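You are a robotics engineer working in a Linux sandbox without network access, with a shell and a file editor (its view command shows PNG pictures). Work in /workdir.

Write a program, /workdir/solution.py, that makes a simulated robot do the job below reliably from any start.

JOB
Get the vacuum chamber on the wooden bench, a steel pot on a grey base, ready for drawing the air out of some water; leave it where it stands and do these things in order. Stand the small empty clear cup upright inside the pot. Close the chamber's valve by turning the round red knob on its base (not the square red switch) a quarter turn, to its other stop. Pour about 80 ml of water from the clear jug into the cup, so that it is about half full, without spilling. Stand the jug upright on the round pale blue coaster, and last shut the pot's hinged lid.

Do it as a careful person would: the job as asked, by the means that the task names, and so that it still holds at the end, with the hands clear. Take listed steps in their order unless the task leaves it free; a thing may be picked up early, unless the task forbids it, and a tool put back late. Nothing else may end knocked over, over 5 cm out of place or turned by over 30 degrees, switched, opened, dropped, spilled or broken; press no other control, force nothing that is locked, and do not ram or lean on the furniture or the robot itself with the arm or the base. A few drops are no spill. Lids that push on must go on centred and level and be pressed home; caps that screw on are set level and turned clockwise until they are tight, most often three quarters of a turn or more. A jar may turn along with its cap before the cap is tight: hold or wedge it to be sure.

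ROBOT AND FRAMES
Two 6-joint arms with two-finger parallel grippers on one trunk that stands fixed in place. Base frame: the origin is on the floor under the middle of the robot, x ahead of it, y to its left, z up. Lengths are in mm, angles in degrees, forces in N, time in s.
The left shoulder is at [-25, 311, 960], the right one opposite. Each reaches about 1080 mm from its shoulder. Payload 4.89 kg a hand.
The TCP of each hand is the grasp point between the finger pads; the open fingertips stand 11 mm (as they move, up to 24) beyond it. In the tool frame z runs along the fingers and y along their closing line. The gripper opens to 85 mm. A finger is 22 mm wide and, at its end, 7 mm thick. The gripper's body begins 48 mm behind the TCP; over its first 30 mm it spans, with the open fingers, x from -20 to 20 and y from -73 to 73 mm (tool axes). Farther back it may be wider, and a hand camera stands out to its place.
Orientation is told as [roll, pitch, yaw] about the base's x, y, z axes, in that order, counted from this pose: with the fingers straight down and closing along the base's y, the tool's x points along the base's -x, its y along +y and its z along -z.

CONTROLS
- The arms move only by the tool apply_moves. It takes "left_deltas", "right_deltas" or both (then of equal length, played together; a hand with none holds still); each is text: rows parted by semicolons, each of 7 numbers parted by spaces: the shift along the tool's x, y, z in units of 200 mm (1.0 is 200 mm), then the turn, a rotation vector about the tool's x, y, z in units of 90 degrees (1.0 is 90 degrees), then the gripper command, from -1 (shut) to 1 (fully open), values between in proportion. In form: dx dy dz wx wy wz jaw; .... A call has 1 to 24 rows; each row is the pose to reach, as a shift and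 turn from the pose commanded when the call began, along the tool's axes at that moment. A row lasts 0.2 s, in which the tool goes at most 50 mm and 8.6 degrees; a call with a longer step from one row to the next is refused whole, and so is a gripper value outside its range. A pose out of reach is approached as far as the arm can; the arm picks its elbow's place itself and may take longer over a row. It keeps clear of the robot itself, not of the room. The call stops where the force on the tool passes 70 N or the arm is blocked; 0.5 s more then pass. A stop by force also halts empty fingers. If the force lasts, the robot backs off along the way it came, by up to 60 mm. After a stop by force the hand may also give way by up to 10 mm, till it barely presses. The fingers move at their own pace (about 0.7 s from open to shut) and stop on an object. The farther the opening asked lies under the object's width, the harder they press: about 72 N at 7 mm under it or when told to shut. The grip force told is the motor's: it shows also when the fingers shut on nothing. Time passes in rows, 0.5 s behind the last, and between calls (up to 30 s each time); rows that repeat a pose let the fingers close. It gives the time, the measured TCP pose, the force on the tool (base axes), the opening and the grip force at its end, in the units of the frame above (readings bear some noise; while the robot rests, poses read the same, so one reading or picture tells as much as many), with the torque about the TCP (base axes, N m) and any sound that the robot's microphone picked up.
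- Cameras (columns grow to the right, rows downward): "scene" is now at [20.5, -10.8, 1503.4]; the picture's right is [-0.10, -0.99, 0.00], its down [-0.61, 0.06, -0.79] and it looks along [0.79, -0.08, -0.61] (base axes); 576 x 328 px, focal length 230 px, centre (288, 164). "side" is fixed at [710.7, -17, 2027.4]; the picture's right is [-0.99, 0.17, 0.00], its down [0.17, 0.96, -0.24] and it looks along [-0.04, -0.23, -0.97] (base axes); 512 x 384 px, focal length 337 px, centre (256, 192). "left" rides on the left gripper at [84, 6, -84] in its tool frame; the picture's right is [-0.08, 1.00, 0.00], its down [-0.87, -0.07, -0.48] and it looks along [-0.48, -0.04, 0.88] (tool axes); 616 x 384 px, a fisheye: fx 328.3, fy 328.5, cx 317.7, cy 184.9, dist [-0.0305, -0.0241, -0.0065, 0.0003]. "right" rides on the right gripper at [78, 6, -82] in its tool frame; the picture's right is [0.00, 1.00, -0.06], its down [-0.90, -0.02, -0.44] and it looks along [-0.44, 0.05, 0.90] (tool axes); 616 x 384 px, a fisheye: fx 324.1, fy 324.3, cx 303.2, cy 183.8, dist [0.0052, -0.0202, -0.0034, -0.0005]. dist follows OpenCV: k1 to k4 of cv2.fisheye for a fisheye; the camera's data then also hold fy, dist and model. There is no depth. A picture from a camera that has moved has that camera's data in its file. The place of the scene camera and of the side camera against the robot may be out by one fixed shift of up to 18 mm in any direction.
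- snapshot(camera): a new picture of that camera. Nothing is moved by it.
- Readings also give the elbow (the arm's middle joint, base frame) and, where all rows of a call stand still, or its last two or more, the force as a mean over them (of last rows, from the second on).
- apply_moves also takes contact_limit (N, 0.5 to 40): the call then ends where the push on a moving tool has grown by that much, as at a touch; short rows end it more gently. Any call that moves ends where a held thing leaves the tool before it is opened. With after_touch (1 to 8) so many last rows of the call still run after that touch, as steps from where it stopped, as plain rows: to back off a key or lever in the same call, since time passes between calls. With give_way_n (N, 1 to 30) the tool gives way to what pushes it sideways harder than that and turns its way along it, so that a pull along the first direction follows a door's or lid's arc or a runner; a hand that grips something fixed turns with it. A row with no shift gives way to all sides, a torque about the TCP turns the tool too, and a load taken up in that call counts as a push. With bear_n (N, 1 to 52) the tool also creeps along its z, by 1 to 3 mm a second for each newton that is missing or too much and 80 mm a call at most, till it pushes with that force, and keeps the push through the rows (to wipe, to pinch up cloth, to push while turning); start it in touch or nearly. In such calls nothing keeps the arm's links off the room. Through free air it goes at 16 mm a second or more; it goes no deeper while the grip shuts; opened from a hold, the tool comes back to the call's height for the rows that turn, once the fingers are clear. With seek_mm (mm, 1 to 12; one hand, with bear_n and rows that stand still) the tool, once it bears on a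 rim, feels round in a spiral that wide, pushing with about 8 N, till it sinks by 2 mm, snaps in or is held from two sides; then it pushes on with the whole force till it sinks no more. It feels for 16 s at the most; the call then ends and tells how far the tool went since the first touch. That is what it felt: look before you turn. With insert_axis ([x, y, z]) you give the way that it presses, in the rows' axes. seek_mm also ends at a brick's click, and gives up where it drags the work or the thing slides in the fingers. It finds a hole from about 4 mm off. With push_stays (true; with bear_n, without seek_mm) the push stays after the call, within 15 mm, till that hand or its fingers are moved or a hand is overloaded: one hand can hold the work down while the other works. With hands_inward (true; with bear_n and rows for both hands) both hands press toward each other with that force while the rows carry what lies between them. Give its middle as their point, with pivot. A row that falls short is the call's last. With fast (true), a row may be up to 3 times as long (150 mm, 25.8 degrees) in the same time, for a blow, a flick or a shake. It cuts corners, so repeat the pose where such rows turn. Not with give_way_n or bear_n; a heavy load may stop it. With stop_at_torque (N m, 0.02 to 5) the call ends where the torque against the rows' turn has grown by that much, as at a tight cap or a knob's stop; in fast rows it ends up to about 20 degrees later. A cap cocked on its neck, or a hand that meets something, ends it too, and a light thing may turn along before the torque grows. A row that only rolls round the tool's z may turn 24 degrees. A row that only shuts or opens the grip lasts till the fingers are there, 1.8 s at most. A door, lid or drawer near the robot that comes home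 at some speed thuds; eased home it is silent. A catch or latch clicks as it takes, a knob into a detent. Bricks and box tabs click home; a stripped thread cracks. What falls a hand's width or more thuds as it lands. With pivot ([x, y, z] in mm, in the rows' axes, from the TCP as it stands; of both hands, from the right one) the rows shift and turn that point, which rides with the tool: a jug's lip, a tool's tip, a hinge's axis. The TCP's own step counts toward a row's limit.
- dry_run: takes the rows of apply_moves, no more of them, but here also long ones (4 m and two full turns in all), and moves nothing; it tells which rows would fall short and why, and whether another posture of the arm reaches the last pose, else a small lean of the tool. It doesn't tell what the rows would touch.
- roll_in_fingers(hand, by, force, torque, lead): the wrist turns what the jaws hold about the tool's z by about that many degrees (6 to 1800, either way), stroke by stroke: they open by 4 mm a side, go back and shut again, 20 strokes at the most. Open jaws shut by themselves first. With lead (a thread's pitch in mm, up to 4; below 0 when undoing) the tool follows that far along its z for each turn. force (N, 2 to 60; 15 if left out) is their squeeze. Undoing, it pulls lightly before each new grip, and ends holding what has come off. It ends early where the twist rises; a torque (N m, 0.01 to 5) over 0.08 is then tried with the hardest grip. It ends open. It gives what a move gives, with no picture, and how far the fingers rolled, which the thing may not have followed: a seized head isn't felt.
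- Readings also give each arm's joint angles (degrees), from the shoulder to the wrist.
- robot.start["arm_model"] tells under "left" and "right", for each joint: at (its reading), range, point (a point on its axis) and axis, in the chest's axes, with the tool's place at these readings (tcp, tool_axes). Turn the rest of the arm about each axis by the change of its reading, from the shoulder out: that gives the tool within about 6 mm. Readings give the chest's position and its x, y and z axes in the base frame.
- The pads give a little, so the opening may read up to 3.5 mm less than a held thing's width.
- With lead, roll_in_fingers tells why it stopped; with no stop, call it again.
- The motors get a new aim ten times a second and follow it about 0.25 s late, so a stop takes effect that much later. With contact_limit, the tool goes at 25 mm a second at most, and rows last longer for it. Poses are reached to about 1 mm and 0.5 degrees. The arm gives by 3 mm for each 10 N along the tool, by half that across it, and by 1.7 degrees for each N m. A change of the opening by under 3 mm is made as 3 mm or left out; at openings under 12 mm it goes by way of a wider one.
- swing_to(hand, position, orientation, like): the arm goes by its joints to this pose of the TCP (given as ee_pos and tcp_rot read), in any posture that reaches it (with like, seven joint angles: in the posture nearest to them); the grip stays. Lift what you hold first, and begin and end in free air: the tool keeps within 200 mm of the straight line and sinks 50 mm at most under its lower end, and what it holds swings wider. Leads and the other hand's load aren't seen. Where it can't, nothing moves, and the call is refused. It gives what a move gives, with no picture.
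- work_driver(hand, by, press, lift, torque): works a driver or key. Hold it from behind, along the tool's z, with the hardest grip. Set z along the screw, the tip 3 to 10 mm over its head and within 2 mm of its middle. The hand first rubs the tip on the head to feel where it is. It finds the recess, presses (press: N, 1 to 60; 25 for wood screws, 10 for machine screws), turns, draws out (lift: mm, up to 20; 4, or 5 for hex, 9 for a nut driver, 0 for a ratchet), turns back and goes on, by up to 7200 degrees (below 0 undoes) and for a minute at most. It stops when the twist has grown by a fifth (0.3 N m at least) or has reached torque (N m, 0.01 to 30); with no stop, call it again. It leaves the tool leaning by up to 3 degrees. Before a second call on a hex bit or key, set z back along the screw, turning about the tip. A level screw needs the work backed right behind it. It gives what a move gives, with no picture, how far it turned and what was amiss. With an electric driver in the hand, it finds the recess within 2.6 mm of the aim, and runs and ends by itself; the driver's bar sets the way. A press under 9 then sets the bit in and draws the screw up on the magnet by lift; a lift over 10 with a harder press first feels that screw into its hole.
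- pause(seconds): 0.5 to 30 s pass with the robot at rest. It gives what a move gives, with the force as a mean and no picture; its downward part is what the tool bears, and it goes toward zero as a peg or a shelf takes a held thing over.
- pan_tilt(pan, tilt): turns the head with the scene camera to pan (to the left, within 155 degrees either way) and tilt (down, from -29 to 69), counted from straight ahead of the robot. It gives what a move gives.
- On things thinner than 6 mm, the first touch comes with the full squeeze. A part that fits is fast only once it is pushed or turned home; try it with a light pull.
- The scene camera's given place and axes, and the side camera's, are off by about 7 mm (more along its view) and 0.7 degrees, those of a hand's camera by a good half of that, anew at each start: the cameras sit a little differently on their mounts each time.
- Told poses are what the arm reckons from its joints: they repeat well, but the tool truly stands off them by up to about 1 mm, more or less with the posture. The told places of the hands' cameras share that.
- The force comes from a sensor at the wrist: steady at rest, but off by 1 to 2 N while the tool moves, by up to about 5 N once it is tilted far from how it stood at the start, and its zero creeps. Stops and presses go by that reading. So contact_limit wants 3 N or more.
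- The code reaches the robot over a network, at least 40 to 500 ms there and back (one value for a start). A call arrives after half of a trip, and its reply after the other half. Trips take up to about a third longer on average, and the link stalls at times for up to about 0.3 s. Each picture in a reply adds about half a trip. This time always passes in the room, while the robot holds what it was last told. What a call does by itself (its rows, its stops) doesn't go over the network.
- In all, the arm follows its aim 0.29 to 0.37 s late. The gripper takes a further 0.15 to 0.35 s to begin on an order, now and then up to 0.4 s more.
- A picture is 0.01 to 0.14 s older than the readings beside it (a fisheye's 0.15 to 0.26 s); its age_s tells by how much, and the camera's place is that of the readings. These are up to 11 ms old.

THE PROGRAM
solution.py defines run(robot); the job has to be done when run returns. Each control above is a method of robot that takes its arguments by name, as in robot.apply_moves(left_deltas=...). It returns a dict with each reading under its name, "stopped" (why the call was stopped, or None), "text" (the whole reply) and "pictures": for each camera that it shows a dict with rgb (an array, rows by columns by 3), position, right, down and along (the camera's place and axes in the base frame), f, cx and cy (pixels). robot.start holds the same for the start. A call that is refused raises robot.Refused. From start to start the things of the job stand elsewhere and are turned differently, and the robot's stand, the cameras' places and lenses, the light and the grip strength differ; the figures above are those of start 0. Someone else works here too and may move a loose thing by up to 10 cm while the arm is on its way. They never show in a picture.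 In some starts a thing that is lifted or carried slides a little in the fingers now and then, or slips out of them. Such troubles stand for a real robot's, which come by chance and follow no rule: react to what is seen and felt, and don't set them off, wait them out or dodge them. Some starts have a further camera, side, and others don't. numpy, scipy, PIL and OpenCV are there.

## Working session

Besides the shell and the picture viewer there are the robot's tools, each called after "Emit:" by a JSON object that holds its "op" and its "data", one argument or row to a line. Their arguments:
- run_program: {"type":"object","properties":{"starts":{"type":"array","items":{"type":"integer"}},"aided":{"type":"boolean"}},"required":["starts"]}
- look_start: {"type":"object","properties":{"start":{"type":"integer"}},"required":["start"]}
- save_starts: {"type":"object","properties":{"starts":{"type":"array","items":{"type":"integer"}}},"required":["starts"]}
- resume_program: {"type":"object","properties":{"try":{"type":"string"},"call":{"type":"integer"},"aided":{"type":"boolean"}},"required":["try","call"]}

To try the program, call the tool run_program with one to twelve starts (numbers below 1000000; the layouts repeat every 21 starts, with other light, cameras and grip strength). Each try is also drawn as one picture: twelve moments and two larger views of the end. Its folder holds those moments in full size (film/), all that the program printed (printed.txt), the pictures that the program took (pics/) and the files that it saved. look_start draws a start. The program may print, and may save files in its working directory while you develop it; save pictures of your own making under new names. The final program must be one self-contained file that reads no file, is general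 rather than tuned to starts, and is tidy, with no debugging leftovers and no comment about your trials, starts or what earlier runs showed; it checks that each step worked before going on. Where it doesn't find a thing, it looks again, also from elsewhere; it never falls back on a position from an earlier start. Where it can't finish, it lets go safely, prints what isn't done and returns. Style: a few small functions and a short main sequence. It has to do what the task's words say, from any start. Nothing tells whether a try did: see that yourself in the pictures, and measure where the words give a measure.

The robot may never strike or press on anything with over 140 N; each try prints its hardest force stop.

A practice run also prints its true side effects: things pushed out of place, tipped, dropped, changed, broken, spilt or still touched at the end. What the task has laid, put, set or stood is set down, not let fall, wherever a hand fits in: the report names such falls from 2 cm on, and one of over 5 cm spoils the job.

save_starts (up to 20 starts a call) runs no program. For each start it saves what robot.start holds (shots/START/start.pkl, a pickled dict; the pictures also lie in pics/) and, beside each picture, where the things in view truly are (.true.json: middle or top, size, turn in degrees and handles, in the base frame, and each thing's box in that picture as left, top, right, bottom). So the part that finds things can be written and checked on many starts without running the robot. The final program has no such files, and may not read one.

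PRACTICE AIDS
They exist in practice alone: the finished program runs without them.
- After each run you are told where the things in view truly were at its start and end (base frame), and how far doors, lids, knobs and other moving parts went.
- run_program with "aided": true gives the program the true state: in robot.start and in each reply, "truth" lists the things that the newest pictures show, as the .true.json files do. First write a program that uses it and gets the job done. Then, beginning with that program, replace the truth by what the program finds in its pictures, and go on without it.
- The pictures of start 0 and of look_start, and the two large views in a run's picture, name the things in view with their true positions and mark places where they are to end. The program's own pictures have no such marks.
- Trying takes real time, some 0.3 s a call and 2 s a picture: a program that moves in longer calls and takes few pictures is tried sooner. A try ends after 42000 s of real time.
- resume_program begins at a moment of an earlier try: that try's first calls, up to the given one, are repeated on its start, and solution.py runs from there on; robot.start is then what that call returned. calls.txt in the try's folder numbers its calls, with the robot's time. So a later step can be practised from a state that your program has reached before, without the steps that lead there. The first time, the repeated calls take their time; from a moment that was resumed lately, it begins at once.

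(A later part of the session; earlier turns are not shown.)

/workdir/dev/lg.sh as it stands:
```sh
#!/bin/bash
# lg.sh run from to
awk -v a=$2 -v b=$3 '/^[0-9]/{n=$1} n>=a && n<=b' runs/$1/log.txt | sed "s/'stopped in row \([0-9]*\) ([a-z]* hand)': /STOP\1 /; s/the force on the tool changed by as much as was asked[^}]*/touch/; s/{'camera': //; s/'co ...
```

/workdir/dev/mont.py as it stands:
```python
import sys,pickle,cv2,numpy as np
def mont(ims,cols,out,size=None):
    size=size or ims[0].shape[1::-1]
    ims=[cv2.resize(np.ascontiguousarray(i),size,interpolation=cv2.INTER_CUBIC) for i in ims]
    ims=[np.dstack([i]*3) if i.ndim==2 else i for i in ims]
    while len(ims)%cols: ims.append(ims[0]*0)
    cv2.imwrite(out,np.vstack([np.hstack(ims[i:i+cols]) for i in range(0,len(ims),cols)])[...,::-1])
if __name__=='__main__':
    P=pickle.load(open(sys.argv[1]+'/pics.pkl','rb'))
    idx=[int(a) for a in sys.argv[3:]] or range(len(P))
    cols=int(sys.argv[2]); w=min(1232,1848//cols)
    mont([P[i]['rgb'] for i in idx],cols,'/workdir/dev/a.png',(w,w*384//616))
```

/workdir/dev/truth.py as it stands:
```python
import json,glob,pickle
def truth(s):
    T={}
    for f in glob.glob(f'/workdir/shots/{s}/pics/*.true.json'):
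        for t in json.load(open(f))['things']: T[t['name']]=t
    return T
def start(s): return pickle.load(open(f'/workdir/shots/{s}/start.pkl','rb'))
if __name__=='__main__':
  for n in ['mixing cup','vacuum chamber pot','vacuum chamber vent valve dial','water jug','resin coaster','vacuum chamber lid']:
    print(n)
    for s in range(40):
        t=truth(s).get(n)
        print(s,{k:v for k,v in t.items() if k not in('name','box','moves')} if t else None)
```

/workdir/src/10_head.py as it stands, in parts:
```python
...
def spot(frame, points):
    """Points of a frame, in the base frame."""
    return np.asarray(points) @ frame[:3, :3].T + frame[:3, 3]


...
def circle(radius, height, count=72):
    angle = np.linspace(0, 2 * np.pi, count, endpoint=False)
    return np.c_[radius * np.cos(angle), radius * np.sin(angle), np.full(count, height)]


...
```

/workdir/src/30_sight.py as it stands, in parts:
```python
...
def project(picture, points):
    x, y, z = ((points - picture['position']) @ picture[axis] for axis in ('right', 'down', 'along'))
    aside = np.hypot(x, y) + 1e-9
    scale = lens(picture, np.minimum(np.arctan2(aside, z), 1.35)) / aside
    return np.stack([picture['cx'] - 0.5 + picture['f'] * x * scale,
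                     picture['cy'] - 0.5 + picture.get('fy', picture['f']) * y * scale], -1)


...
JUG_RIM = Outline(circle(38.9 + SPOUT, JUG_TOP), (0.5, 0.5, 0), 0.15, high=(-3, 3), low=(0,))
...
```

Emit:
{"op": "run_program", "data": {
  "starts": [10,11,12,13,15,16,17,18,22,29,33],
  "aided": true
}}

```text
start 10: the program ran to its end; ended at 421 s after 189 calls; force stops 0; side effects: none; picture: runs/013_start10/film.png
truly, at the start (base frame, mm): mixing cup middle [559.0, -291.0, 826.0], turned -114.0 degrees; vacuum chamber pot top [526.0, 71.0, 847.0], turned -88.0 degrees; vacuum chamber vent valve dial middle [409.0, -1.0, 816.0], turned to 90.0 degrees (shut 0.0, open 90.0); water jug middle [462.0, 406.0, 875.0], turned -79.0 degrees; resin coaster middle [476.0, 250.0, 795.0], turned -86.0 degrees; vacuum chamber lid middle [625.0, 75.0, 1040.0], turned to 95.0 degrees (shut 0.0, open 95.0)
truly, at the end (base frame, mm): mixing cup middle [525.0, 72.0, 882.0], turned -115.0 degrees; vacuum chamber pot top [526.0, 73.0, 847.0], turned -89.0 degrees; vacuum chamber vent valve dial middle [407.0, 2.0, 816.0], turned to 0.0 degrees (shut 0.0, open 90.0); water jug middle [460.0, 241.0, 883.0], turned -150.0 degrees; resin coaster middle [476.0, 250.0, 795.0], turned -86.0 degrees; vacuum chamber lid middle [524.0, 73.0, 949.0], turned to -0.0 degrees (shut 0.0, open 95.0); switch opener lever middle [687.0, 541.0, 1007.0], turned to 60.0 degrees (shut 60.0, open 0.0)
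truly, parts that move: vacuum chamber vent valve dial turns from 0 (shut) to 90 (open) degrees: 90 at the start, -0 to 90 on the way, 0 at the end; vacuum chamber lid turns from 0 (shut) to 95 (open) degrees: 95 at the start, -0 to 95 on the way, -0 at the end; vacuum chamber pump switch turns from 0 (shut) to 44 (open) degrees: -0 at the start, -0 to -0 on the way, -0 at the end; switch opener lever turns from 60 (shut) to 0 (open) degrees: 60 at the start, 60 to 60 on the way, 60 at the end; printed case brass insert slides from 0 (shut) to 4 (open) mm: 0 at the start, 0 to 0 on the way, 0 at the end; test keyboard shift key slides from 0 (shut) to 4 (open) mm: -0 at the start, -0 to -0 on the way, -0 at the end; keyboard case first screw turns from 0 (shut) to 720 (open) degrees: -0 at the start, -0 to -0 on the way, -0 at the end; test keyboard space key slides from 0 (shut) to 4 (open) mm: -0 at the start, -0 to -0 on the way, -0 at the end
All done.
camera errors [[-6.9, -0.3, -1.2], [-3.0, 2.8, -1.9]]

start 11: the program ran to its end; ended at 939 s after 460 calls; force stops 0; side effects: none; picture: runs/013_start11/film.png
truly, at the start (base frame, mm): mixing cup middle [1010.0, -236.0, 840.0], turned 128.0 degrees; vacuum chamber pot top [830.0, 121.0, 860.0], turned -50.0 degrees; vacuum chamber vent valve dial middle [782.0, -8.0, 829.0], turned to 90.0 degrees (shut 0.0, open 90.0); water jug middle [491.0, 416.0, 888.0], turned 44.0 degrees; resin coaster middle [644.0, 205.0, 808.0], turned -45.0 degrees; vacuum chamber lid middle [906.0, 185.0, 1053.0], turned to 94.8 degrees (shut 0.0, open 95.0)
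truly, at the end (base frame, mm): mixing cup middle [845.0, 128.0, 896.0], turned 128.0 degrees; vacuum chamber pot top [829.0, 121.0, 860.0], turned -50.0 degrees; vacuum chamber vent valve dial middle [780.0, -7.0, 829.0], turned to 0.0 degrees (shut 0.0, open 90.0); water jug middle [453.0, 428.0, 888.0], turned 126.0 degrees; resin coaster middle [644.0, 205.0, 808.0], turned -45.0 degrees; vacuum chamber lid middle [906.0, 184.0, 1053.0], turned to 94.9 degrees (shut 0.0, open 95.0)
truly, parts that move: vacuum chamber vent valve dial turns from 0 (shut) to 90 (open) degrees: 90 at the start, -0 to 90 on the way, 0 at the end; vacuum chamber lid turns from 0 (shut) to 95 (open) degrees: 94.8 at the start, 94.8 to 94.9 on the way, 94.9 at the end; vacuum chamber pump switch turns from 0 (shut) to 44 (open) degrees: -0 at the start, -0 to -0 on the way, -0 at the end; switch opener lever turns from 60 (shut) to 0 (open) degrees: 60 at the start, 60 to 60 on the way, 60 at the end; test keyboard control key slides from 0 (shut) to 4 (open) mm: -0 at the start, -0 to -0 on the way, -0 at the end; test keyboard system key slides from 0 (shut) to 4 (open) mm: -0 at the start, -0 to -0 on the way, -0 at the end; test keyboard alt key slides from 0 (shut) to 4 (open) mm: -0 at the start, -0 to -0 on the way, -0 at the end; test keyboard shift key slides from 0 (shut) to 4 (open) mm: -0 at the start, -0 to -0 on the way, -0 at the end
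pour_water: the jug slides in the fingers or catches on something
pour_water: the jug slides in the fingers or catches on something
pour_water: the jug slides in the fingers or catches on something
pour_water: the jug slides in the fingers or catches on something
Not done: pour water, stand jug, shut lid
camera errors [[0.4, 2.0, 1.4], [-0.7, -1.5, 5.6]]

start 12: the program ran to its end; ended at 381 s after 177 calls; force stops 0; side effects: none; picture: runs/013_start12/film.png
truly, at the start (base frame, mm): mixing cup middle [972.0, -44.0, 826.0], turned -125.0 degrees; vacuum chamber pot top [808.0, 149.0, 847.0], turned -47.0 degrees; vacuum chamber vent valve dial middle [767.0, 17.0, 816.0], turned to 90.0 degrees (shut 0.0, open 90.0); water jug middle [447.0, 443.0, 875.0], turned 135.0 degrees; resin coaster middle [635.0, 273.0, 795.0], turned -159.0 degrees; vacuum chamber lid middle [880.0, 216.0, 1040.0], turned to 95.0 degrees (shut 0.0, open 95.0); switch opener lever middle [603.0, 553.0, 1007.0], turned to 60.0 degrees (shut 60.0, open 0.0)
truly, at the end (base frame, mm): mixing cup middle [824.0, 155.0, 882.0], turned -125.0 degrees; vacuum chamber pot top [807.0, 149.0, 847.0], turned -47.0 degrees; vacuum chamber vent valve dial middle [766.0, 17.0, 816.0], turned to 0.0 degrees (shut 0.0, open 90.0); water jug middle [625.0, 286.0, 883.0], turned 134.0 degrees; resin coaster middle [635.0, 273.0, 795.0], turned -159.0 degrees; vacuum chamber lid middle [806.0, 147.0, 949.0], turned to -0.0 degrees (shut 0.0, open 95.0); switch opener lever middle [603.0, 553.0, 1007.0], turned to 60.0 degrees (shut 60.0, open 0.0)
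truly, parts that move: vacuum chamber vent valve dial turns from 0 (shut) to 90 (open) degrees: 90 at the start, -0 to 90 on the way, 0 at the end; vacuum chamber lid turns from 0 (shut) to 95 (open) degrees: 95 at the start, -0 to 95 on the way, -0 at the end; switch opener lever turns from 60 (shut) to 0 (open) degrees: 60 at the start, 60 to 60 on the way, 60 at the end; vacuum chamber pump switch turns from 0 (shut) to 44 (open) degrees: -0 at the start, -0 to -0 on the way, -0 at the end; vacuum chamber gauge needle turns from 0 (shut) to 245 (open) degrees: -0 at the start, -0 to -0 on the way, -0 at the end; test keyboard control key slides from 0 (shut) to 4 (open) mm: -0 at the start, -0 to -0 on the way, -0 at the end; test keyboard system key slides from 0 (shut) to 4 (open) mm: -0 at the start, -0 to -0 on the way, -0 at the end; printed case brass insert slides from 0 (shut) to 4 (open) mm: 0 at the start, 0 to 0 on the way, 0 at the end
All done.
camera errors [[1.8, -2.7, -4.4], [-2.5, -1.9, -1.7]]

start 13: the program ran to its end; ended at 469 s after 255 calls; force stops 0; side effects: none; picture: runs/013_start13/film.png
truly, at the start (base frame, mm): mixing cup middle [446.0, -516.0, 828.0], turned -138.0 degrees; vacuum chamber pot top [584.0, -92.0, 849.0], turned -92.0 degrees; vacuum chamber vent valve dial middle [461.0, -155.0, 818.0], turned to 90.0 degrees (shut 0.0, open 90.0); water jug middle [615.0, 408.0, 877.0], turned 62.0 degrees; resin coaster middle [492.0, 136.0, 797.0], turned 169.0 degrees; vacuum chamber lid middle [683.0, -96.0, 1042.0], turned to 95.0 degrees (shut 0.0, open 95.0)
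truly, at the end (base frame, mm): mixing cup middle [582.0, -93.0, 884.0], turned -139.0 degrees; vacuum chamber pot top [583.0, -91.0, 849.0], turned -93.0 degrees; vacuum chamber vent valve dial middle [460.0, -153.0, 818.0], turned to 0.0 degrees (shut 0.0, open 90.0); water jug middle [603.0, 393.0, 877.0], turned 60.0 degrees; resin coaster middle [492.0, 136.0, 797.0], turned 169.0 degrees; vacuum chamber lid middle [682.0, -96.0, 1042.0], turned to 95.0 degrees (shut 0.0, open 95.0)
truly, parts that move: vacuum chamber vent valve dial turns from 0 (shut) to 90 (open) degrees: 90 at the start, -0 to 90 on the way, 0 at the end; vacuum chamber lid turns from 0 (shut) to 95 (open) degrees: 95 at the start, 95 to 95 on the way, 95 at the end; vacuum chamber pump switch turns from 0 (shut) to 44 (open) degrees: -0 at the start, -0 to -0 on the way, -0 at the end; switch opener lever turns from 60 (shut) to 0 (open) degrees: 60 at the start, 60 to 60 on the way, 60 at the end; test keyboard control key slides from 0 (shut) to 4 (open) mm: -0 at the start, -0 to -0 on the way, -0 at the end; test keyboard system key slides from 0 (shut) to 4 (open) mm: -0 at the start, -0 to -0 on the way, -0 at the end; test keyboard shift key slides from 0 (shut) to 4 (open) mm: -0 at the start, -0 to -0 on the way, -0 at the end; test keyboard alt key slides from 0 (shut) to 4 (open) mm: -0 at the start, -0 to -0 on the way, -0 at the end
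pour_water: the jug slides in the fingers or catches on something
pour_water: the jug slides in the fingers or catches on something
pour_water: the jug slides in the fingers or catches on something
pour_water: the jug slides in the fingers or catches on something
Not done: pour water, stand jug, shut lid
camera errors [[-4.1, -0.9, -2.6], [-1.9, 0.6, 1.4]]

start 15: the program ran to its end; ended at 560 s after 290 calls; force stops 0; side effects: none; picture: runs/013_start15/film.png
truly, at the start (base frame, mm): mixing cup middle [694.0, 196.0, 843.0], turned 115.0 degrees; vacuum chamber pot top [503.0, 424.0, 864.0], turned -51.0 degrees; vacuum chamber vent valve dial middle [453.0, 296.0, 833.0], turned to 90.0 degrees (shut 0.0, open 90.0); water jug middle [149.0, 742.0, 892.0], turned 8.0 degrees; resin coaster middle [333.0, 551.0, 812.0], turned -107.0 degrees; vacuum chamber lid middle [579.0, 487.0, 1057.0], turned to 95.0 degrees (shut 0.0, open 95.0)
truly, at the end (base frame, mm): mixing cup middle [502.0, 426.0, 899.0], turned 115.0 degrees; vacuum chamber pot top [503.0, 424.0, 864.0], turned -51.0 degrees; vacuum chamber vent valve dial middle [453.0, 296.0, 833.0], turned to 0.0 degrees (shut 0.0, open 90.0); water jug middle [327.0, 565.0, 900.0], turned 106.0 degrees; resin coaster middle [333.0, 551.0, 812.0], turned -107.0 degrees; vacuum chamber lid middle [501.0, 423.0, 966.0], turned to -0.0 degrees (shut 0.0, open 95.0); switch opener lever middle [403.0, 835.0, 1024.0], turned to 60.0 degrees (shut 60.0, open 0.0)
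truly, parts that move: vacuum chamber vent valve dial turns from 0 (shut) to 90 (open) degrees: 90 at the start, -0 to 90 on the way, 0 at the end; vacuum chamber lid turns from 0 (shut) to 95 (open) degrees: 95 at the start, -0 to 95 on the way, -0 at the end; vacuum chamber pump switch turns from 0 (shut) to 44 (open) degrees: -0 at the start, -0 to -0 on the way, -0 at the end; switch opener lever turns from 60 (shut) to 0 (open) degrees: 60 at the start, 60 to 60 on the way, 60 at the end; test keyboard space key slides from 0 (shut) to 4 (open) mm: -0 at the start, -0 to -0 on the way, -0 at the end; brass tip cleaner wool slides from 0 (shut) to 9 (open) mm: -0 at the start, -0 to -0 on the way, -0 at the end; test keyboard c key slides from 0 (shut) to 4 (open) mm: -0 at the start, -0 to -0 on the way, -0 at the end; test keyboard d key slides from 0 (shut) to 4 (open) mm: -0 at the start, -0 to -0 on the way, -0 at the end
pour_water: the jug slides in the fingers or catches on something
pour_water: the jug slides in the fingers or catches on something
pour_water: the jug slides in the fingers or catches on something
All done.
camera errors [[4.4, 0.2, -7.9], [0.6, 2.6, 7.3]]

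start 16: the program ran to its end; ended at 591 s after 268 calls; force stops 0; side effects: none; picture: runs/013_start16/film.png
truly, at the start (base frame, mm): mixing cup middle [516.0, -378.0, 835.0], turned -97.0 degrees; vacuum chamber pot top [597.0, 63.0, 856.0], turned -89.0 degrees; vacuum chamber vent valve dial middle [478.0, -8.0, 825.0], turned to 90.0 degrees (shut 0.0, open 90.0); water jug middle [496.0, 424.0, 884.0], turned 13.0 degrees; resin coaster middle [487.0, 242.0, 804.0], turned -106.0 degrees; vacuum chamber lid middle [691.0, 65.0, 1049.0], turned to 92.3 degrees (shut 0.0, open 95.0)
truly, at the end (base frame, mm): mixing cup middle [595.0, 63.0, 891.0], turned -98.0 degrees; vacuum chamber pot top [596.0, 64.0, 856.0], turned -89.0 degrees; vacuum chamber vent valve dial middle [477.0, -6.0, 825.0], turned to 0.0 degrees (shut 0.0, open 90.0); water jug middle [496.0, 259.0, 892.0], turned 61.0 degrees; resin coaster middle [487.0, 242.0, 804.0], turned -106.0 degrees; vacuum chamber lid middle [594.0, 64.0, 958.0], turned to -0.0 degrees (shut 0.0, open 95.0)
truly, parts that move: vacuum chamber vent valve dial turns from 0 (shut) to 90 (open) degrees: 90 at the start, -0 to 90 on the way, 0 at the end; vacuum chamber lid turns from 0 (shut) to 95 (open) degrees: 92.3 at the start, -0 to 92.3 on the way, -0 at the end; vacuum chamber pump switch turns from 0 (shut) to 44 (open) degrees: -0 at the start, -0 to -0 on the way, -0 at the end; switch opener lever turns from 60 (shut) to 0 (open) degrees: 60 at the start, 60 to 60 on the way, 60 at the end; test keyboard control key slides from 0 (shut) to 4 (open) mm: -0 at the start, -0 to -0 on the way, -0 at the end; test keyboard system key slides from 0 (shut) to 4 (open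) mm: -0 at the start, -0 to -0 on the way, -0 at the end; test keyboard shift key slides from 0 (shut) to 4 (open) mm: -0 at the start, -0 to -0 on the way, -0 at the end; test keyboard alt key slides from 0 (shut) to 4 (open) mm: -0 at the start, -0 to -0 on the way, -0 at the end
pour_water: the jug slides in the fingers or catches on something
pour_water: the jug slides in the fingers or catches on something
All done.
camera errors [[-6.9, 0.5, 5.1], [1.0, -1.3, 0.9]]

start 17: the program ran to its end; ended at 499 s after 252 calls; force stops 0; side effects: none; picture: runs/013_start17/film.png
truly, at the start (base frame, mm): mixing cup middle [296.0, -387.0, 826.0], turned -27.0 degrees; vacuum chamber pot top [384.0, 30.0, 847.0], turned -88.0 degrees; vacuum chamber vent valve dial middle [266.0, -43.0, 816.0], turned to 90.0 degrees (shut 0.0, open 90.0); water jug middle [306.0, 488.0, 875.0], turned 88.0 degrees; resin coaster middle [277.0, 240.0, 795.0], turned -153.0 degrees; vacuum chamber lid middle [483.0, 34.0, 1040.0], turned to 95.0 degrees (shut 0.0, open 95.0); switch opener lever middle [564.0, 388.0, 1007.0], turned to 60.0 degrees (shut 60.0, open 0.0); keyboard middle [869.0, 229.0, 1300.0], turned -88.0 degrees
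truly, at the end (base frame, mm): mixing cup middle [389.0, 28.0, 882.0], turned 63.0 degrees; vacuum chamber pot top [383.0, 30.0, 847.0], turned -88.0 degrees; vacuum chamber vent valve dial middle [266.0, -42.0, 816.0], turned to 0.0 degrees (shut 0.0, open 90.0); water jug middle [289.0, 257.0, 883.0], turned 60.0 degrees; resin coaster middle [277.0, 240.0, 795.0], turned -153.0 degrees; vacuum chamber lid middle [381.0, 30.0, 949.0], turned to -0.0 degrees (shut 0.0, open 95.0); switch opener lever middle [564.0, 388.0, 1007.0], turned to 60.0 degrees (shut 60.0, open 0.0)
truly, parts that move: vacuum chamber vent valve dial turns from 0 (shut) to 90 (open) degrees: 90 at the start, -0 to 90 on the way, 0 at the end; vacuum chamber lid turns from 0 (shut) to 95 (open) degrees: 95 at the start, -0 to 95 on the way, -0 at the end; switch opener lever turns from 60 (shut) to 0 (open) degrees: 60 at the start, 60 to 60 on the way, 60 at the end; vacuum chamber pump switch turns from 0 (shut) to 44 (open) degrees: -0 at the start, -0 to -0 on the way, -0 at the end; printed case brass insert slides from 0 (shut) to 4 (open) mm: 0 at the start, 0 to 0 on the way, 0 at the end; test keyboard control key slides from 0 (shut) to 4 (open) mm: -0 at the start, -0 to -0 on the way, -0 at the end; test keyboard system key slides from 0 (shut) to 4 (open) mm: -0 at the start, -0 to -0 on the way, -0 at the end; test keyboard shift key slides from 0 (shut) to 4 (open) mm: -0 at the start, -0 to -0 on the way, -0 at the end
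pour_water: the jug slides in the fingers or catches on something
All done.
camera errors [[-1.2, -0.5, 2.1], [0.7, 0.2, -6.0]]

start 18: the program ran to its end; ended at 668 s after 363 calls; force stops 0; side effects: none; picture: runs/013_start18/film.png
truly, at the start (base frame, mm): mixing cup middle [639.0, -362.0, 842.0], turned 1.0 degrees; vacuum chamber pot top [762.0, 60.0, 862.0], turned -91.0 degrees; vacuum chamber vent valve dial middle [641.0, -6.0, 831.0], turned to 90.0 degrees (shut 0.0, open 90.0); water jug middle [687.0, 431.0, 890.0], turned -125.0 degrees; resin coaster middle [657.0, 225.0, 810.0], turned 101.0 degrees; vacuum chamber lid middle [852.0, 58.0, 1056.0], turned to 89.0 degrees (shut 0.0, open 95.0)
truly, at the end (base frame, mm): mixing cup middle [770.0, 59.0, 898.0], turned 3.0 degrees; vacuum chamber pot top [762.0, 60.0, 862.0], turned -91.0 degrees; vacuum chamber vent valve dial middle [641.0, -5.0, 831.0], turned to 0.0 degrees (shut 0.0, open 90.0); water jug middle [643.0, 217.0, 898.0], turned -150.0 degrees; resin coaster middle [657.0, 225.0, 810.0], turned 101.0 degrees; vacuum chamber lid middle [760.0, 60.0, 965.0], turned to -0.0 degrees (shut 0.0, open 95.0)
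truly, parts that move: vacuum chamber vent valve dial turns from 0 (shut) to 90 (open) degrees: 90 at the start, -0 to 90 on the way, 0 at the end; vacuum chamber lid turns from 0 (shut) to 95 (open) degrees: 89 at the start, -0 to 89 on the way, -0 at the end; vacuum chamber pump switch turns from 0 (shut) to 44 (open) degrees: -0 at the start, -0 to -0 on the way, -0 at the end; switch opener lever turns from 60 (shut) to 0 (open) degrees: 60 at the start, 60 to 60 on the way, 60 at the end; brass tip cleaner wool slides from 0 (shut) to 9 (open) mm: -0 at the start, -0 to -0 on the way, -0 at the end; printed case brass insert slides from 0 (shut) to 4 (open) mm: 0 at the start, 0 to 0 on the way, 0 at the end; test keyboard control key slides from 0 (shut) to 4 (open) mm: -0 at the start, -0 to -0 on the way, -0 at the end; test keyboard system key slides from 0 (shut) to 4 (open) mm: -0 at the start, -0 to -0 on the way, -0 at the end
pour_water: the jug slides in the fingers or catches on something
pour_water: the jug slides in the fingers or catches on something
All done.
camera errors [[1.7, -3.1, -3.3], [-3.5, 2.8, -6.6]]

start 22: the program ran to its end; ended at 392 s after 178 calls; force stops 0; side effects: none; picture: runs/013_start22/film.png
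truly, at the start (base frame, mm): mixing cup middle [682.0, -344.0, 844.0], turned -102.0 degrees; vacuum chamber pot top [743.0, -194.0, 865.0], turned -88.0 degrees; vacuum chamber vent valve dial middle [625.0, -265.0, 834.0], turned to 90.0 degrees (shut 0.0, open 90.0); water jug middle [648.0, 294.0, 893.0], turned -178.0 degrees; resin coaster middle [633.0, 25.0, 813.0], turned 106.0 degrees; vacuum chamber lid middle [842.0, -191.0, 1058.0], turned to 95.0 degrees (shut 0.0, open 95.0)
truly, at the end (base frame, mm): mixing cup middle [744.0, -194.0, 900.0], turned -147.0 degrees; vacuum chamber pot top [743.0, -194.0, 865.0], turned -88.0 degrees; vacuum chamber vent valve dial middle [625.0, -265.0, 834.0], turned to 0.0 degrees (shut 0.0, open 90.0); water jug middle [614.0, 29.0, 901.0], turned 166.0 degrees; resin coaster middle [633.0, 25.0, 813.0], turned 106.0 degrees; vacuum chamber lid middle [741.0, -194.0, 967.0], turned to -0.0 degrees (shut 0.0, open 95.0)
truly, parts that move: vacuum chamber vent valve dial turns from 0 (shut) to 90 (open) degrees: 90 at the start, -0 to 90 on the way, 0 at the end; vacuum chamber lid turns from 0 (shut) to 95 (open) degrees: 95 at the start, -0 to 95 on the way, -0 at the end; vacuum chamber pump switch turns from 0 (shut) to 44 (open) degrees: -0 at the start, -0 to -0 on the way, -0 at the end; switch opener lever turns from 60 (shut) to 0 (open) degrees: 60 at the start, 60 to 60 on the way, 60 at the end; test keyboard control key slides from 0 (shut) to 4 (open) mm: -0 at the start, -0 to -0 on the way, -0 at the end; test keyboard system key slides from 0 (shut) to 4 (open) mm: -0 at the start, -0 to -0 on the way, -0 at the end; test keyboard shift key slides from 0 (shut) to 4 (open) mm: -0 at the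 start, -0 to -0 on the way, -0 at the end; test keyboard alt key slides from 0 (shut) to 4 (open) mm: -0 at the start, -0 to -0 on the way, -0 at the end
All done.
camera errors [[-3.2, 3.5, 2.2], [-2.7, 0.2, 4.4]]

start 29: the program ran to its end; ended at 584 s after 305 calls; force stops 0; side effects: none; picture: runs/013_start29/film.png
truly, at the start (base frame, mm): mixing cup middle [455.0, -433.0, 830.0], turned 46.0 degrees; vacuum chamber pot top [427.0, 16.0, 851.0], turned -84.0 degrees; vacuum chamber vent valve dial middle [315.0, -64.0, 820.0], turned to 90.0 degrees (shut 0.0, open 90.0); water jug middle [414.0, 371.0, 879.0], turned 83.0 degrees; resin coaster middle [325.0, 206.0, 799.0], turned -116.0 degrees; vacuum chamber lid middle [526.0, 26.0, 1044.0], turned to 95.0 degrees (shut 0.0, open 95.0); switch opener lever middle [621.0, 393.0, 1011.0], turned to 60.0 degrees (shut 60.0, open 0.0)
truly, at the end (base frame, mm): mixing cup middle [428.0, 16.0, 886.0], turned 42.0 degrees; vacuum chamber pot top [427.0, 16.0, 851.0], turned -84.0 degrees; vacuum chamber vent valve dial middle [315.0, -64.0, 820.0], turned to 0.0 degrees (shut 0.0, open 90.0); water jug middle [364.0, 262.0, 883.0], turned 137.0 degrees; resin coaster middle [313.0, 189.0, 799.0], turned -122.0 degrees; vacuum chamber lid middle [526.0, 26.0, 1044.0], turned to 95.0 degrees (shut 0.0, open 95.0); switch opener lever middle [621.0, 393.0, 1011.0], turned to 60.0 degrees (shut 60.0, open 0.0)
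truly, parts that move: vacuum chamber vent valve dial turns from 0 (shut) to 90 (open) degrees: 90 at the start, -0 to 90 on the way, 0 at the end; vacuum chamber lid turns from 0 (shut) to 95 (open) degrees: 95 at the start, 95 to 95 on the way, 95 at the end; switch opener lever turns from 60 (shut) to 0 (open) degrees: 60 at the start, 60 to 60 on the way, 60 at the end; vacuum chamber pump switch turns from 0 (shut) to 44 (open) degrees: -0 at the start, -0 to -0 on the way, -0 at the end; test keyboard control key slides from 0 (shut) to 4 (open) mm: -0 at the start, -0 to -0 on the way, -0 at the end; test keyboard system key slides from 0 (shut) to 4 (open) mm: -0 at the start, -0 to -0 on the way, -0 at the end; test keyboard alt key slides from 0 (shut) to 4 (open) mm: -0 at the start, -0 to -0 on the way, -0 at the end; test keyboard shift key slides from 0 (shut) to 4 (open) mm: -0 at the start, -0 to -0 on the way, -0 at the end
pour_water: the jug slides in the fingers or catches on something
pour_water: the jug is not in the fingers
pour_water: the jug slides in the fingers or catches on something
pour_water: the jug slides in the fingers or catches on something
Not done: pour water, stand jug, shut lid
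camera errors [[-1.1, 1.2, -4.9], [-1.7, -2.7, 5.8]]

start 33: the program ran to its end; ended at 402 s after 175 calls; force stops 0; side effects: none; picture: runs/013_start33/film.png
truly, at the start (base frame, mm): mixing cup middle [972.0, -44.0, 826.0], turned -125.0 degrees; vacuum chamber pot top [808.0, 148.0, 847.0], turned -47.0 degrees; vacuum chamber vent valve dial middle [766.0, 17.0, 816.0], turned to 90.0 degrees (shut 0.0, open 90.0); water jug middle [447.0, 443.0, 875.0], turned 135.0 degrees; resin coaster middle [635.0, 273.0, 795.0], turned -159.0 degrees; vacuum chamber lid middle [880.0, 216.0, 1040.0], turned to 95.0 degrees (shut 0.0, open 95.0)
truly, at the end (base frame, mm): mixing cup middle [822.0, 153.0, 882.0], turned -126.0 degrees; vacuum chamber pot top [807.0, 148.0, 847.0], turned -47.0 degrees; vacuum chamber vent valve dial middle [765.0, 17.0, 816.0], turned to 0.0 degrees (shut 0.0, open 90.0); water jug middle [626.0, 286.0, 883.0], turned 132.0 degrees; resin coaster middle [635.0, 273.0, 795.0], turned -159.0 degrees; vacuum chamber lid middle [805.0, 147.0, 949.0], turned to -0.0 degrees (shut 0.0, open 95.0); switch opener lever middle [603.0, 553.0, 1007.0], turned to 60.0 degrees (shut 60.0, open 0.0)
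truly, parts that move: vacuum chamber vent valve dial turns from 0 (shut) to 90 (open) degrees: 90 at the start, -0 to 90 on the way, 0 at the end; vacuum chamber lid turns from 0 (shut) to 95 (open) degrees: 95 at the start, -0 to 95 on the way, -0 at the end; vacuum chamber pump switch turns from 0 (shut) to 44 (open) degrees: -0 at the start, -0 to -0 on the way, -0 at the end; hot-swap board test button slides from 0 (shut) to 2 (open) mm: -0 at the start, -0 to -0 on the way, -0 at the end; switch opener lever turns from 60 (shut) to 0 (open) degrees: 60 at the start, 60 to 60 on the way, 60 at the end; vacuum chamber gauge needle turns from 0 (shut) to 245 (open) degrees: -0 at the start, -0 to -0 on the way, -0 at the end; test keyboard control key slides from 0 (shut) to 4 (open) mm: -0 at the start, -0 to -0 on the way, -0 at the end; test keyboard system key slides from 0 (shut) to 4 (open) mm: -0 at the start, -0 to -0 on the way, -0 at the end
All done.
camera errors [[-0.4, 3.3, -2.6], [6.6, 2.4, -4.4]]
```

```bash
cd /workdir && grep -n "pour_water" runs/013_start13/log.txt | head -1; n=$(grep "pour_water>take>grasp" runs/013_start13/log.txt | head -1 | cut -d' ' -f1); dev/lg.sh 013_start13 $((n-5)) $((n+42)) 230 | sed 's/pour_water>//'
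```

```text
93:78 t=183.3 (5s) pour_water>locate>sight>look>travel l  [541.4, 127.9, 1133.2] [-1.6, -9.1, 34.0] F[0.5, -0.3, -0.4] gap 85.3/0.1  
89 t=218.6 take>approach l {cl6} [640,457,1028] [0,15,61] F[-0,-1,0] gap 45.2/0.1  
90 t=218.6 take>approach>picture snapshot 'left'} pic20 
    find_jug [604,390,793,-118,100] 0.0s
91 t=221.9 take>approach l {cl6} [636,449,979] [0,15,61] F[-0,-1,-0] gap 45.2/0.1  
92 t=221.9 take>approach>picture snapshot 'left'} pic21 
    find_jug [604,391,793,-118,96] 0.0s
93 t=225.2 take>approach l {cl6} [629,438,931] [0,14,61] F[-0,-0,-0] gap 45.2/0.1  
94 t=227.1 take>grasp>set_gap l  [629,438,932] [0,14,61] F[-0,-0,0] gap 22.4/93.2   jug=([613,407,877],62,0)
95 t=227.1 take>grasp>check_load>picture snapshot 'left'} pic22 
    find_held_jug [0,-0,6,-0,5,0,5,72] 0.0s
96 t=228.8 carry l {cl6} [630,439,932] [0,14,61] F[-1,-2,-0] gap 22.4/92.5 {STOP2 'touch}  jug=([613,408,877],62,0)
97 t=228.8 carry>check_load>picture snapshot 'left'} pic23 
    find_held_jug [-0,-0,1,-0,1,0,6,73] 0.0s
98 t=230.5 carry l {cl6} [630,440,932] [0,15,61] F[-1,-1,0] gap 22.4/92.5 {STOP2 'touch}  jug=([613,409,877],62,1)
99 t=230.5 carry>check_load>picture snapshot 'left'} pic24 
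    find_held_jug [-0,-0,0,-0,1,-0,5,74] 0.0s
100 t=232.1 carry l {cl6} [631,440,932] [-0,16,61] F[-0,-1,-1] gap 22.4/92.4 {STOP2 'touch}  jug=([613,408,877],62,2)
101 t=232.1 carry>check_load>picture snapshot 'left'} pic25 
    find_held_jug [-0,-0,0,-0,0,0,3,73] 0.0s
102 t=233.9 carry l {cl6} [631,440,931] [0,18,61] F[-0,-1,-0] gap 22.4/92.7 {STOP2 'touch}  jug=([612,406,878],61,4)
103 t=233.9 carry>check_load>picture snapshot 'left'} pic26 
    find_held_jug [0,-0,0,-0,0,-0,1,72] 0.0s
104 t=235.6 carry l {cl6} [631,440,931] [0,18,61] F[-1,-1,0] gap 22.4/92.6 {STOP1 'touch}  jug=([612,406,878],62,4)
105 t=235.6 carry>check_load>picture snapshot 'left'} pic27 
    find_held_jug [-0,-0,1,-0,1,-0,2,73] 0.1s
106 t=237.2 carry l {cl6} [630,440,931] [0,18,61] F[-0,-1,-0] gap 22.4/93.0 {STOP1 'touch} 
107 t=237.2 carry>check_load>picture snapshot 'left'} pic28 
    find_held_jug [-0,-0,1,-0,1,-0,2,73] 0.0s
108 t=238.8 carry l {cl6} [631,440,931] [0,18,61] F[-1,-1,0] gap 22.4/92.4 {STOP1 'touch}  jug=([613,406,878],62,4)
109 t=238.8 carry>check_load>picture snapshot 'left'} pic29 
    find_held_jug [-0,-0,0,-0,1,0,2,73] 0.0s
110 t=240.6 carry l {cl6} [631,440,931] [0,18,61] F[-1,-1,0] gap 22.4/92.6 {STOP1 'touch} 
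111 t=240.6 carry>check_load>picture snapshot 'left'} pic30 
    find_held_jug [-0,-0,0,-0,1,0,2,73] 0.0s
112 t=242.1 carry l {cl6} [631,440,931] [0,18,61] F[-1,-1,0] gap 22.4/92.9 {STOP1 'touch} 
113 t=242.1 carry>check_load>picture snapshot 'left'} pic31  jug=([613,406,878],62,3)
    find_held_jug [0,-0,0,-0,1,0,2,73] 0.0s
114 t=243.8 carry l {cl6} [631,440,931] [0,18,61] F[-1,-1,0] gap 22.1/92.2 {STOP1 'touch} 
115 t=243.8 carry>check_load>picture snapshot 'left'} pic32 
    find_held_jug [-0,-0,1,-0,1,0,2,73] 0.0s
116 t=245.6 carry l {cl6} [630,440,930] [-0,19,61] F[-0,-2,0] gap 22.1/93.5 {STOP2 'touch}  jug=([612,405,878],62,5)
117 t=245.6 carry>check_load>picture snapshot 'left'} pic33 
    find_held_jug [-0,-0,-0,-0,-0,0,1,73] 0.0s
118 t=245.6 clear_hands>put_back>check_load>picture snapshot 'left'} pic34  jug=([612,405,878],62,4)
    find_held_jug [-0,0,1,-0,1,0,2,73] 0.0s
119 t=247.8 clear_hands>put_back>set_down l {cl5} [631,440,931] [0,19,61] F[-0,-1,-0] gap 22.1/92.4 {STOP4 'touch}  jug=([612,405,878],62,5)
120 t=249.3 clear_hands>put_back>set_down>set_gap l  [631,440,930] [0,20,61] F[-0,-0,-0] gap 45.2/0.6   jug=([610,401,877],62,0)
121 t=251.3 clear_hands l  [639,455,1017] [0,20,61] F[-1,-0,-0] gap 44.7/0.1  
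122 t=255.3 clear_hands>travel l  [383,517,1339] [-0,0,40] F[-0,-0,0] gap 45.2/0.1  
123 t=259.9 locate>sight>look>travel l  [553,186,1035] [0,29,44] F[-0,-0,-0] gap 85.3/0.0  
124 t=259.9 locate>sight>look>picture snapshot 'left'} pic35 
    find_coaster [493,135,792,-2,88] 0.2s
125 t=264.4 locate>sight>look>travel l  [525,137,908] [-0,15,15] F[-0,-0,0] gap 85.3/0.1  
126 t=264.4 locate>sight>look>picture snapshot 'left'} pic36 
    find_coaster [492,135,792,-2,100] 0.1s
127 t=268.9 locate>sight>look>travel l  [617,408,1207] [0,15,74] F[-0,-1,-0] gap 85.3/0.0  
128 t=268.9 locate>sight>look>picture snapshot 'left'} pic37 
    find_jug [602,384,793,-118,100] 0.2s
129 t=272.7 locate>sight>look>travel l  [616,412,1068] [0,15,74] F[-0,-0,-0] gap 85.3/0.0  
130 t=272.7 locate>sight>look>picture snapshot 'left'} pic38 
    find_jug [601,384,793,-118,100] 0.2s
131 t=284.3 take>travel l  [632,430,1037] [-0,29,61] F[-1,-0,-0] gap 45.2/0.0  
132 t=284.3 take>approach>picture snapshot 'left'} pic39 
    find_jug [600,384,793,-118,100] 0.0s
133 t=287.5 take>approach l {cl6} [649,473,1017] [-0,29,61] F[-0,-0,-0] gap 45.2/0.1  
134 t=287.5 take>approach>picture snapshot 'left'} pic40 
    find_jug [600,384,793,-118,100] 0.0s
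135 t=291.0 take>approach l {cl6} [640,457,972] [-0,30,61] F[-0,-0,0] gap 45.2/0.0  
136 t=291.0 take>approach>picture snapshot 'left'} pic41 
    find_jug [600,385,793,-118,94] 0.0s
```

```bash
cd /workdir && cat dev/env.py dev/data.py dev/sub.py && cat > dev/h1.py <<'EOF'
exec(open('dev/env.py').read())
import glob, pickle
ims=[]
for r in ['013_start13','013_start10','013_start16','013_start11']:
    P=pickle.load(open(f'runs/{r}/pics.pkl','rb'))
    p=[p for p in P if 'grasp>check_load' in p['tag']][0]
    q={**p,'position':p['position']-p['pose'][p['cam']][:3,:3]@p['errors'][p['cam']]}
    name,a,res=p['calls'][0]
    im=cv2.resize(p['rgb'],None,fx=1.5,fy=1.5,interpolation=cv2.INTER_CUBIC).copy()
    for F,c in ((a[0],(255,0,0)),(res,(0,255,0))):
        if F is None: continue
        for u in project(q,spot(F,JUG_RIM.points))[::2]: cv2.circle(im,tuple(int(round(x)) for x in (u+.5)*1.5-.5),1,c,-1)
    ims.append(im[:480,150:800])
cv2.imwrite('/tmp/a.png',np.vstack([np.hstack(ims[:2]),np.hstack(ims[2:])])[...,::-1])
EOF
python dev/h1.py
```

```text
import sys,glob,time; sys.path.insert(0,'/workdir/dev')
from data import *
for f in sorted(glob.glob('/workdir/src/[123]*.py')): exec(compile(open(f).read(),f,'exec'))
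np.set_printoptions(suppress=True,linewidth=200,precision=2)
def crop(p,P,mm,im=None):
    c=project(p,P); r=int(mm*p['f']/np.linalg.norm(P-p['position']))
    return cv2.getRectSubPix(p['rgb'] if im is None else im,(2*r,2*r),tuple(map(float,c)))
def label(im,t,size=None):
    im=cv2.resize(np.ascontiguousarray(im),size or im.shape[1::-1],interpolation=cv2.INTER_CUBIC)
    if im.ndim==2: im=np.dstack([im]*3)
    cv2.putText(im,t,(3,13),0,.42,(255,0,0),1,cv2.LINE_AA); return im
from truth import truth,start
def frames(s):
    T=truth(s); z=T['mixing cup']['foot_top_z'][0]; a=T['vacuum chamber pot']['yaw']+90
    fr=lambda p,a: shift([p[0],p[1],z])@turn(Z,a)
    return dict(chamber=fr(T['vacuum chamber pot']['top'],a),cup=fr(T['mixing cup']['centre'],a),jug=fr(T['water jug']['centre'],T['water jug']['yaw']+180)@shift(19.2*X),coaster=fr(T['resin coaster']['centre'],a))
import pickle,glob,sys
sys.path.insert(0,'/workdir/dev')
from mont import mont
def calls(name,pat='01[1-9]*'):
    for d in sorted(glob.glob('/workdir/runs/'+pat)):
        try: P=pickle.load(open(d+'/pics.pkl','rb'))
        except FileNotFoundError: continue
        for i,p in enumerate(P):
            if d.split('/')[-1]<'013' and 'jug' in p['true']: p['true']['jug'][:3,3]-=3.3*p['true']['jug'][:3,0]
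            for n,a,r in p.get('calls',[]):
                if n==name: p['id']=f"{d.split('/')[-1].replace('_start','/')}:{i}"; yield p,a,r
def sub(f,*pairs):
    s=open(f).read()
    for a,b in pairs:
        assert a in s,(f,a); s=s.replace(a,b)
    open(f,'w').write(s)
def swap(f,a,b,new):
    s=open(f).read(); i=s.index(a); j=s.index(b,i) if b else len(s)
    open(f,'w').write(s[:i]+new+s[j:])
```

View /tmp/a.png

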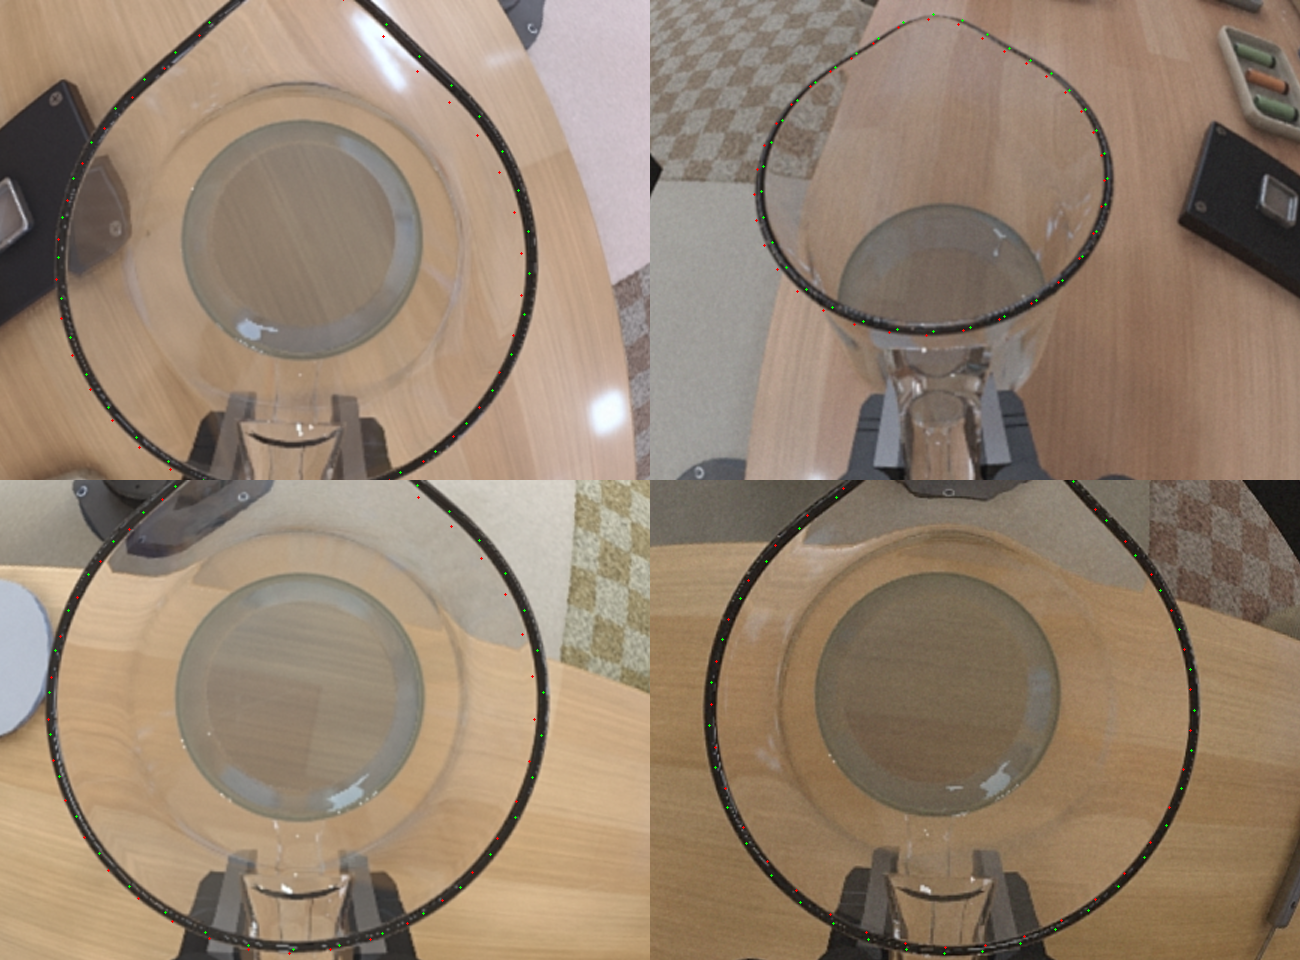

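```bash
cd /workdir && n=$(grep "pour_water>take>grasp" runs/013_start29/log.txt | sed -n 3p | cut -d' ' -f1); dev/lg.sh 013_start29 $((n-1)) $((n+62)) 230 | sed 's/pour_water>//' | grep -v "snapshot 'left'} pic[0-9]* $" | sed 's/carry>check_load>picture snapshot//' | cut -c1-190
```

```text
152 t=311.7 take>approach l {cl6} [419,399,933] [0,15,81] F[0,-0,-0] gap 45.1/0.2  
153 t=313.4 take>grasp>set_gap l  [419,399,934] [0,14,81] F[0,1,2] gap 22.0/78.7   jug=([413,364,879],81,0)
    find_held_jug [1,0,1,0,0,-0,0,69] 0.0s
155 t=314.6 carry l {cl6} [418,399,934] [0,14,81] F[-1,0,-1] gap 22.0/78.8 {STOP3 'touch} 
    find_held_jug [2,-0,1,-0,0,0,0,68] 0.0s
157 t=315.7 carry l {cl6} [419,399,934] [0,14,81] F[0,0,-0] gap 21.6/78.7 {STOP2 'touch} 
    find_held_jug [1,-0,1,-0,0,-0,0,68] 0.0s
159 t=317.1 carry l {cl6} [418,399,935] [0,14,81] F[0,0,-7] gap 21.6/78.5 {STOP3 'touch}  jug=([413,364,880],81,1)
    find_held_jug [2,-0,2,-0,1,-0,2,66] 0.1s
161 t=318.4 carry l {cl6} [418,399,950] [0,14,81] F[0,0,-9] gap 21.6/78.7   jug=([413,364,895],81,1)
    find_held_jug [2,-0,0,0,-0,-0,0,67] 0.0s
163 t=319.4 carry l {cl6} [420,402,947] [0,15,81] F[0,-0,-9] gap 21.6/79.0   jug=([415,366,892],81,0)
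    find_held_jug [-0,-0,0,-0,0,-0,0,68] 0.0s
165 t=321.4 carry l {cl6} [412,392,964] [0,14,85] F[-0,0,-8] gap 21.6/79.3   jug=([408,358,909],85,1)
166 t=321.4  'left'} pic56  jug=([408,357,909],85,1)
    find_held_jug [-0,0,1,0,1,-0,1,64] 0.1s
167 t=323.6 carry l {cl6} [396,371,966] [0,16,92] F[0,0,-8] gap 21.6/78.2   jug=([398,334,911],92,1)
    find_held_jug [-0,-0,0,-0,1,0,1,69] 0.0s
169 t=326.5 carry l {cl6} [364,327,968] [0,15,108] F[0,0,-8] gap 21.6/78.9   jug=([375,292,914],108,0)
    find_held_jug [-0,-0,3,-0,3,0,3,71] 0.0s
171 t=328.4 carry l {cl6} [358,315,968] [0,19,111] F[-0,0,-0] gap 22.0/0.2 {STOP6 'touch}  jug=([367,276,882],115,7) coaster=([317,200,799],-121,0)
172 t=329.9 clear_hands>set_gap l  [358,316,967] [0,19,112] F[-0,0,-0] gap 45.1/0.0   jug=([368,277,882],114,7)
173 t=331.6 clear_hands l  [353,331,1054] [0,19,112] F[0,0,-0] gap 45.1/0.1  
174 t=335.6 clear_hands>travel l  [385,516,1341] [0,0,40] F[0,-0,-0] gap 45.1/0.0  
175 t=339.8 locate>sight>look>travel l  [345,160,1043] [10,10,30] F[0,0,-0] gap 85.1/0.0  
    find_coaster [317,197,795,5,84] 0.2s
177 t=345.2 locate>sight>look>travel>travel l  [385,518,1339] [-0,0,40] F[0,0,-0] gap 85.1/0.0  
178 t=349.5 locate>sight>look>travel r  [503,-120,1223] [-18,2,86] F[-0,-1,0] gap 85.1/0.1  
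179 t=353.4 locate>sight>look>travel r  [268,175,901] [-22,20,160] F[-1,-2,-1] gap 85.1/0.0  
180 t=353.4 locate>sight>look>picture snapshot 'right'} pic60 
    find_coaster [317,200,795,5,82] 0.2s
181 t=358.8 locate>sight>look>travel>travel r  [512,-151,1232] [-17,0,79] F[-0,-0,0] gap 85.1/0.1  
182 t=362.7 locate>sight>look>travel>travel r  [384,-516,1339] [0,-0,-40] F[0,0,-0] gap 85.1/0.1  
183 t=364.7 locate>sight>look>travel l  [436,315,1195] [0,29,45] F[-0,0,-0] gap 85.1/0.2  
    find_jug [380,264,798,-67,100] 0.2s
185 t=370.0 locate>sight>look>travel l  [413,266,1073] [-0,15,15] F[-0,0,-0] gap 85.1/0.0  
    find_jug [381,266,797,-64,100] 0.2s
187 t=383.3 take>travel>travel l  [384,517,1341] [-0,-0,40] F[1,-0,-1] gap 85.1/0.1  
188 t=386.8 take>travel r  [545,-119,1265] [-3,8,54] F[0,-0,0] gap 45.1/0.1  
189 t=390.1 take>travel r  [374,299,1052] [-0,15,115] F[-0,0,1] gap 45.1/0.0  
190 t=390.1 take>approach>picture snapshot 'right'} pic63 
    find_jug [380,266,798,-64,100] 0.0s
191 t=392.8 take>approach r {cl6} [348,334,1033] [-0,15,115] F[0,0,1] gap 45.1/0.1  
192 t=392.8 take>approach>picture snapshot 'right'} pic64 
    find_jug [380,266,798,-65,100] 0.0s
193 t=395.6 take>approach r {cl6} [353,326,984] [0,14,114] F[-0,0,1] gap 45.1/0.0  
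194 t=395.6 take>approach>picture snapshot 'right'} pic65 
    find_jug [380,266,798,-64,100] 0.0s
195 t=398.6 take>approach r {cl6} [358,313,936] [0,15,115] F[-0,0,1] gap 45.1/0.1  
196 t=400.3 take>grasp>set_gap r  [358,313,936] [0,15,115] F[0,0,1] gap 22.0/78.7   jug=([369,276,882],114,7)
197 t=400.3 take>grasp>check_load>picture snapshot 'right'} pic66 
    find_held_jug [1,-0,2,-0,1,0,1,88] 0.0s
198 t=401.7 carry r {cl6} [356,314,940] [-0,15,115] F[-0,0,2] gap 20.5/78.5 {STOP3 'touch}  jug=([366,279,885],118,8) coaster=([315,197,799],-122,0)
199 t=401.7  'right'} pic67 
    find_held_jug [3,3,-1,-0,1,0,1,83] 0.0s
200 t=403.0 carry r {cl6} [356,314,940] [-0,15,115] F[-1,1,0] gap 20.5/78.5 {STOP3 'touch}  jug=([366,280,885],118,8)
201 t=403.0  'right'} pic68 
    find_held_jug [-0,0,0,-0,0,0,1,84] 0.0s
202 t=404.1 carry r {cl6} [357,313,939] [-0,16,115] F[-0,0,-2] gap 20.5/79.0 {STOP3 'touch}  jug=([366,278,884],117,7)
203 t=404.1  'right'} pic69 
    find_held_jug [-0,-0,-0,-0,0,0,0,83] 0.0s
204 t=405.8 carry r {cl6} [354,316,952] [0,17,115] F[0,0,-7] gap 20.5/78.7   jug=([363,280,898],118,8)
205 t=405.8  'right'} pic70  jug=([363,280,897],118,8)
    find_held_jug [-0,-0,-0,-0,0,0,0,82] 0.0s
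206 t=407.6 carry r {cl6} [356,315,968] [0,16,111] F[0,0,-6] gap 20.5/78.9   jug=([363,280,913],114,8)
207 t=407.6  'right'} pic71 
    find_held_jug [-0,-0,-0,-0,0,0,0,83] 0.0s
208 t=410.9 carry r {cl6} [369,309,972] [0,16,92] F[0,0,-6] gap 20.5/78.7   jug=([364,273,917],94,8)
209 t=410.9  'right'} pic72 
    find_held_jug [-0,-0,-0,-0,0,0,0,83] 0.0s
210 t=414.8 carry r {cl6} [373,292,1010] [-0,3,86] F[-0,0,-7] gap 20.5/78.7   jug=([365,271,948],89,17)
211 t=414.8  'right'} pic73 
    find_held_jug [-0,-0,-0,-0,0,0,13,84] 0.0s
212 t=417.9 carry r {cl6} [371,268,1061] [0,-15,86] F[-0,-0,-10] gap 20.5/78.6   jug=([364,268,996],89,35)
213 t=417.9  'right'} pic74 
    find_held_jug [-0,0,-0,-0,0,0,32,80] 0.0s
214 t=420.9 carry r {cl6} [379,234,1092] [-0,-28,85] F[-0,-1,-10] gap 19.6/78.8   jug=([371,240,1025],88,40)
215 t=420.9  'right'} pic75 
    find_held_jug [-0,-0,5,-0,0,0,46,74] 0.0s
```

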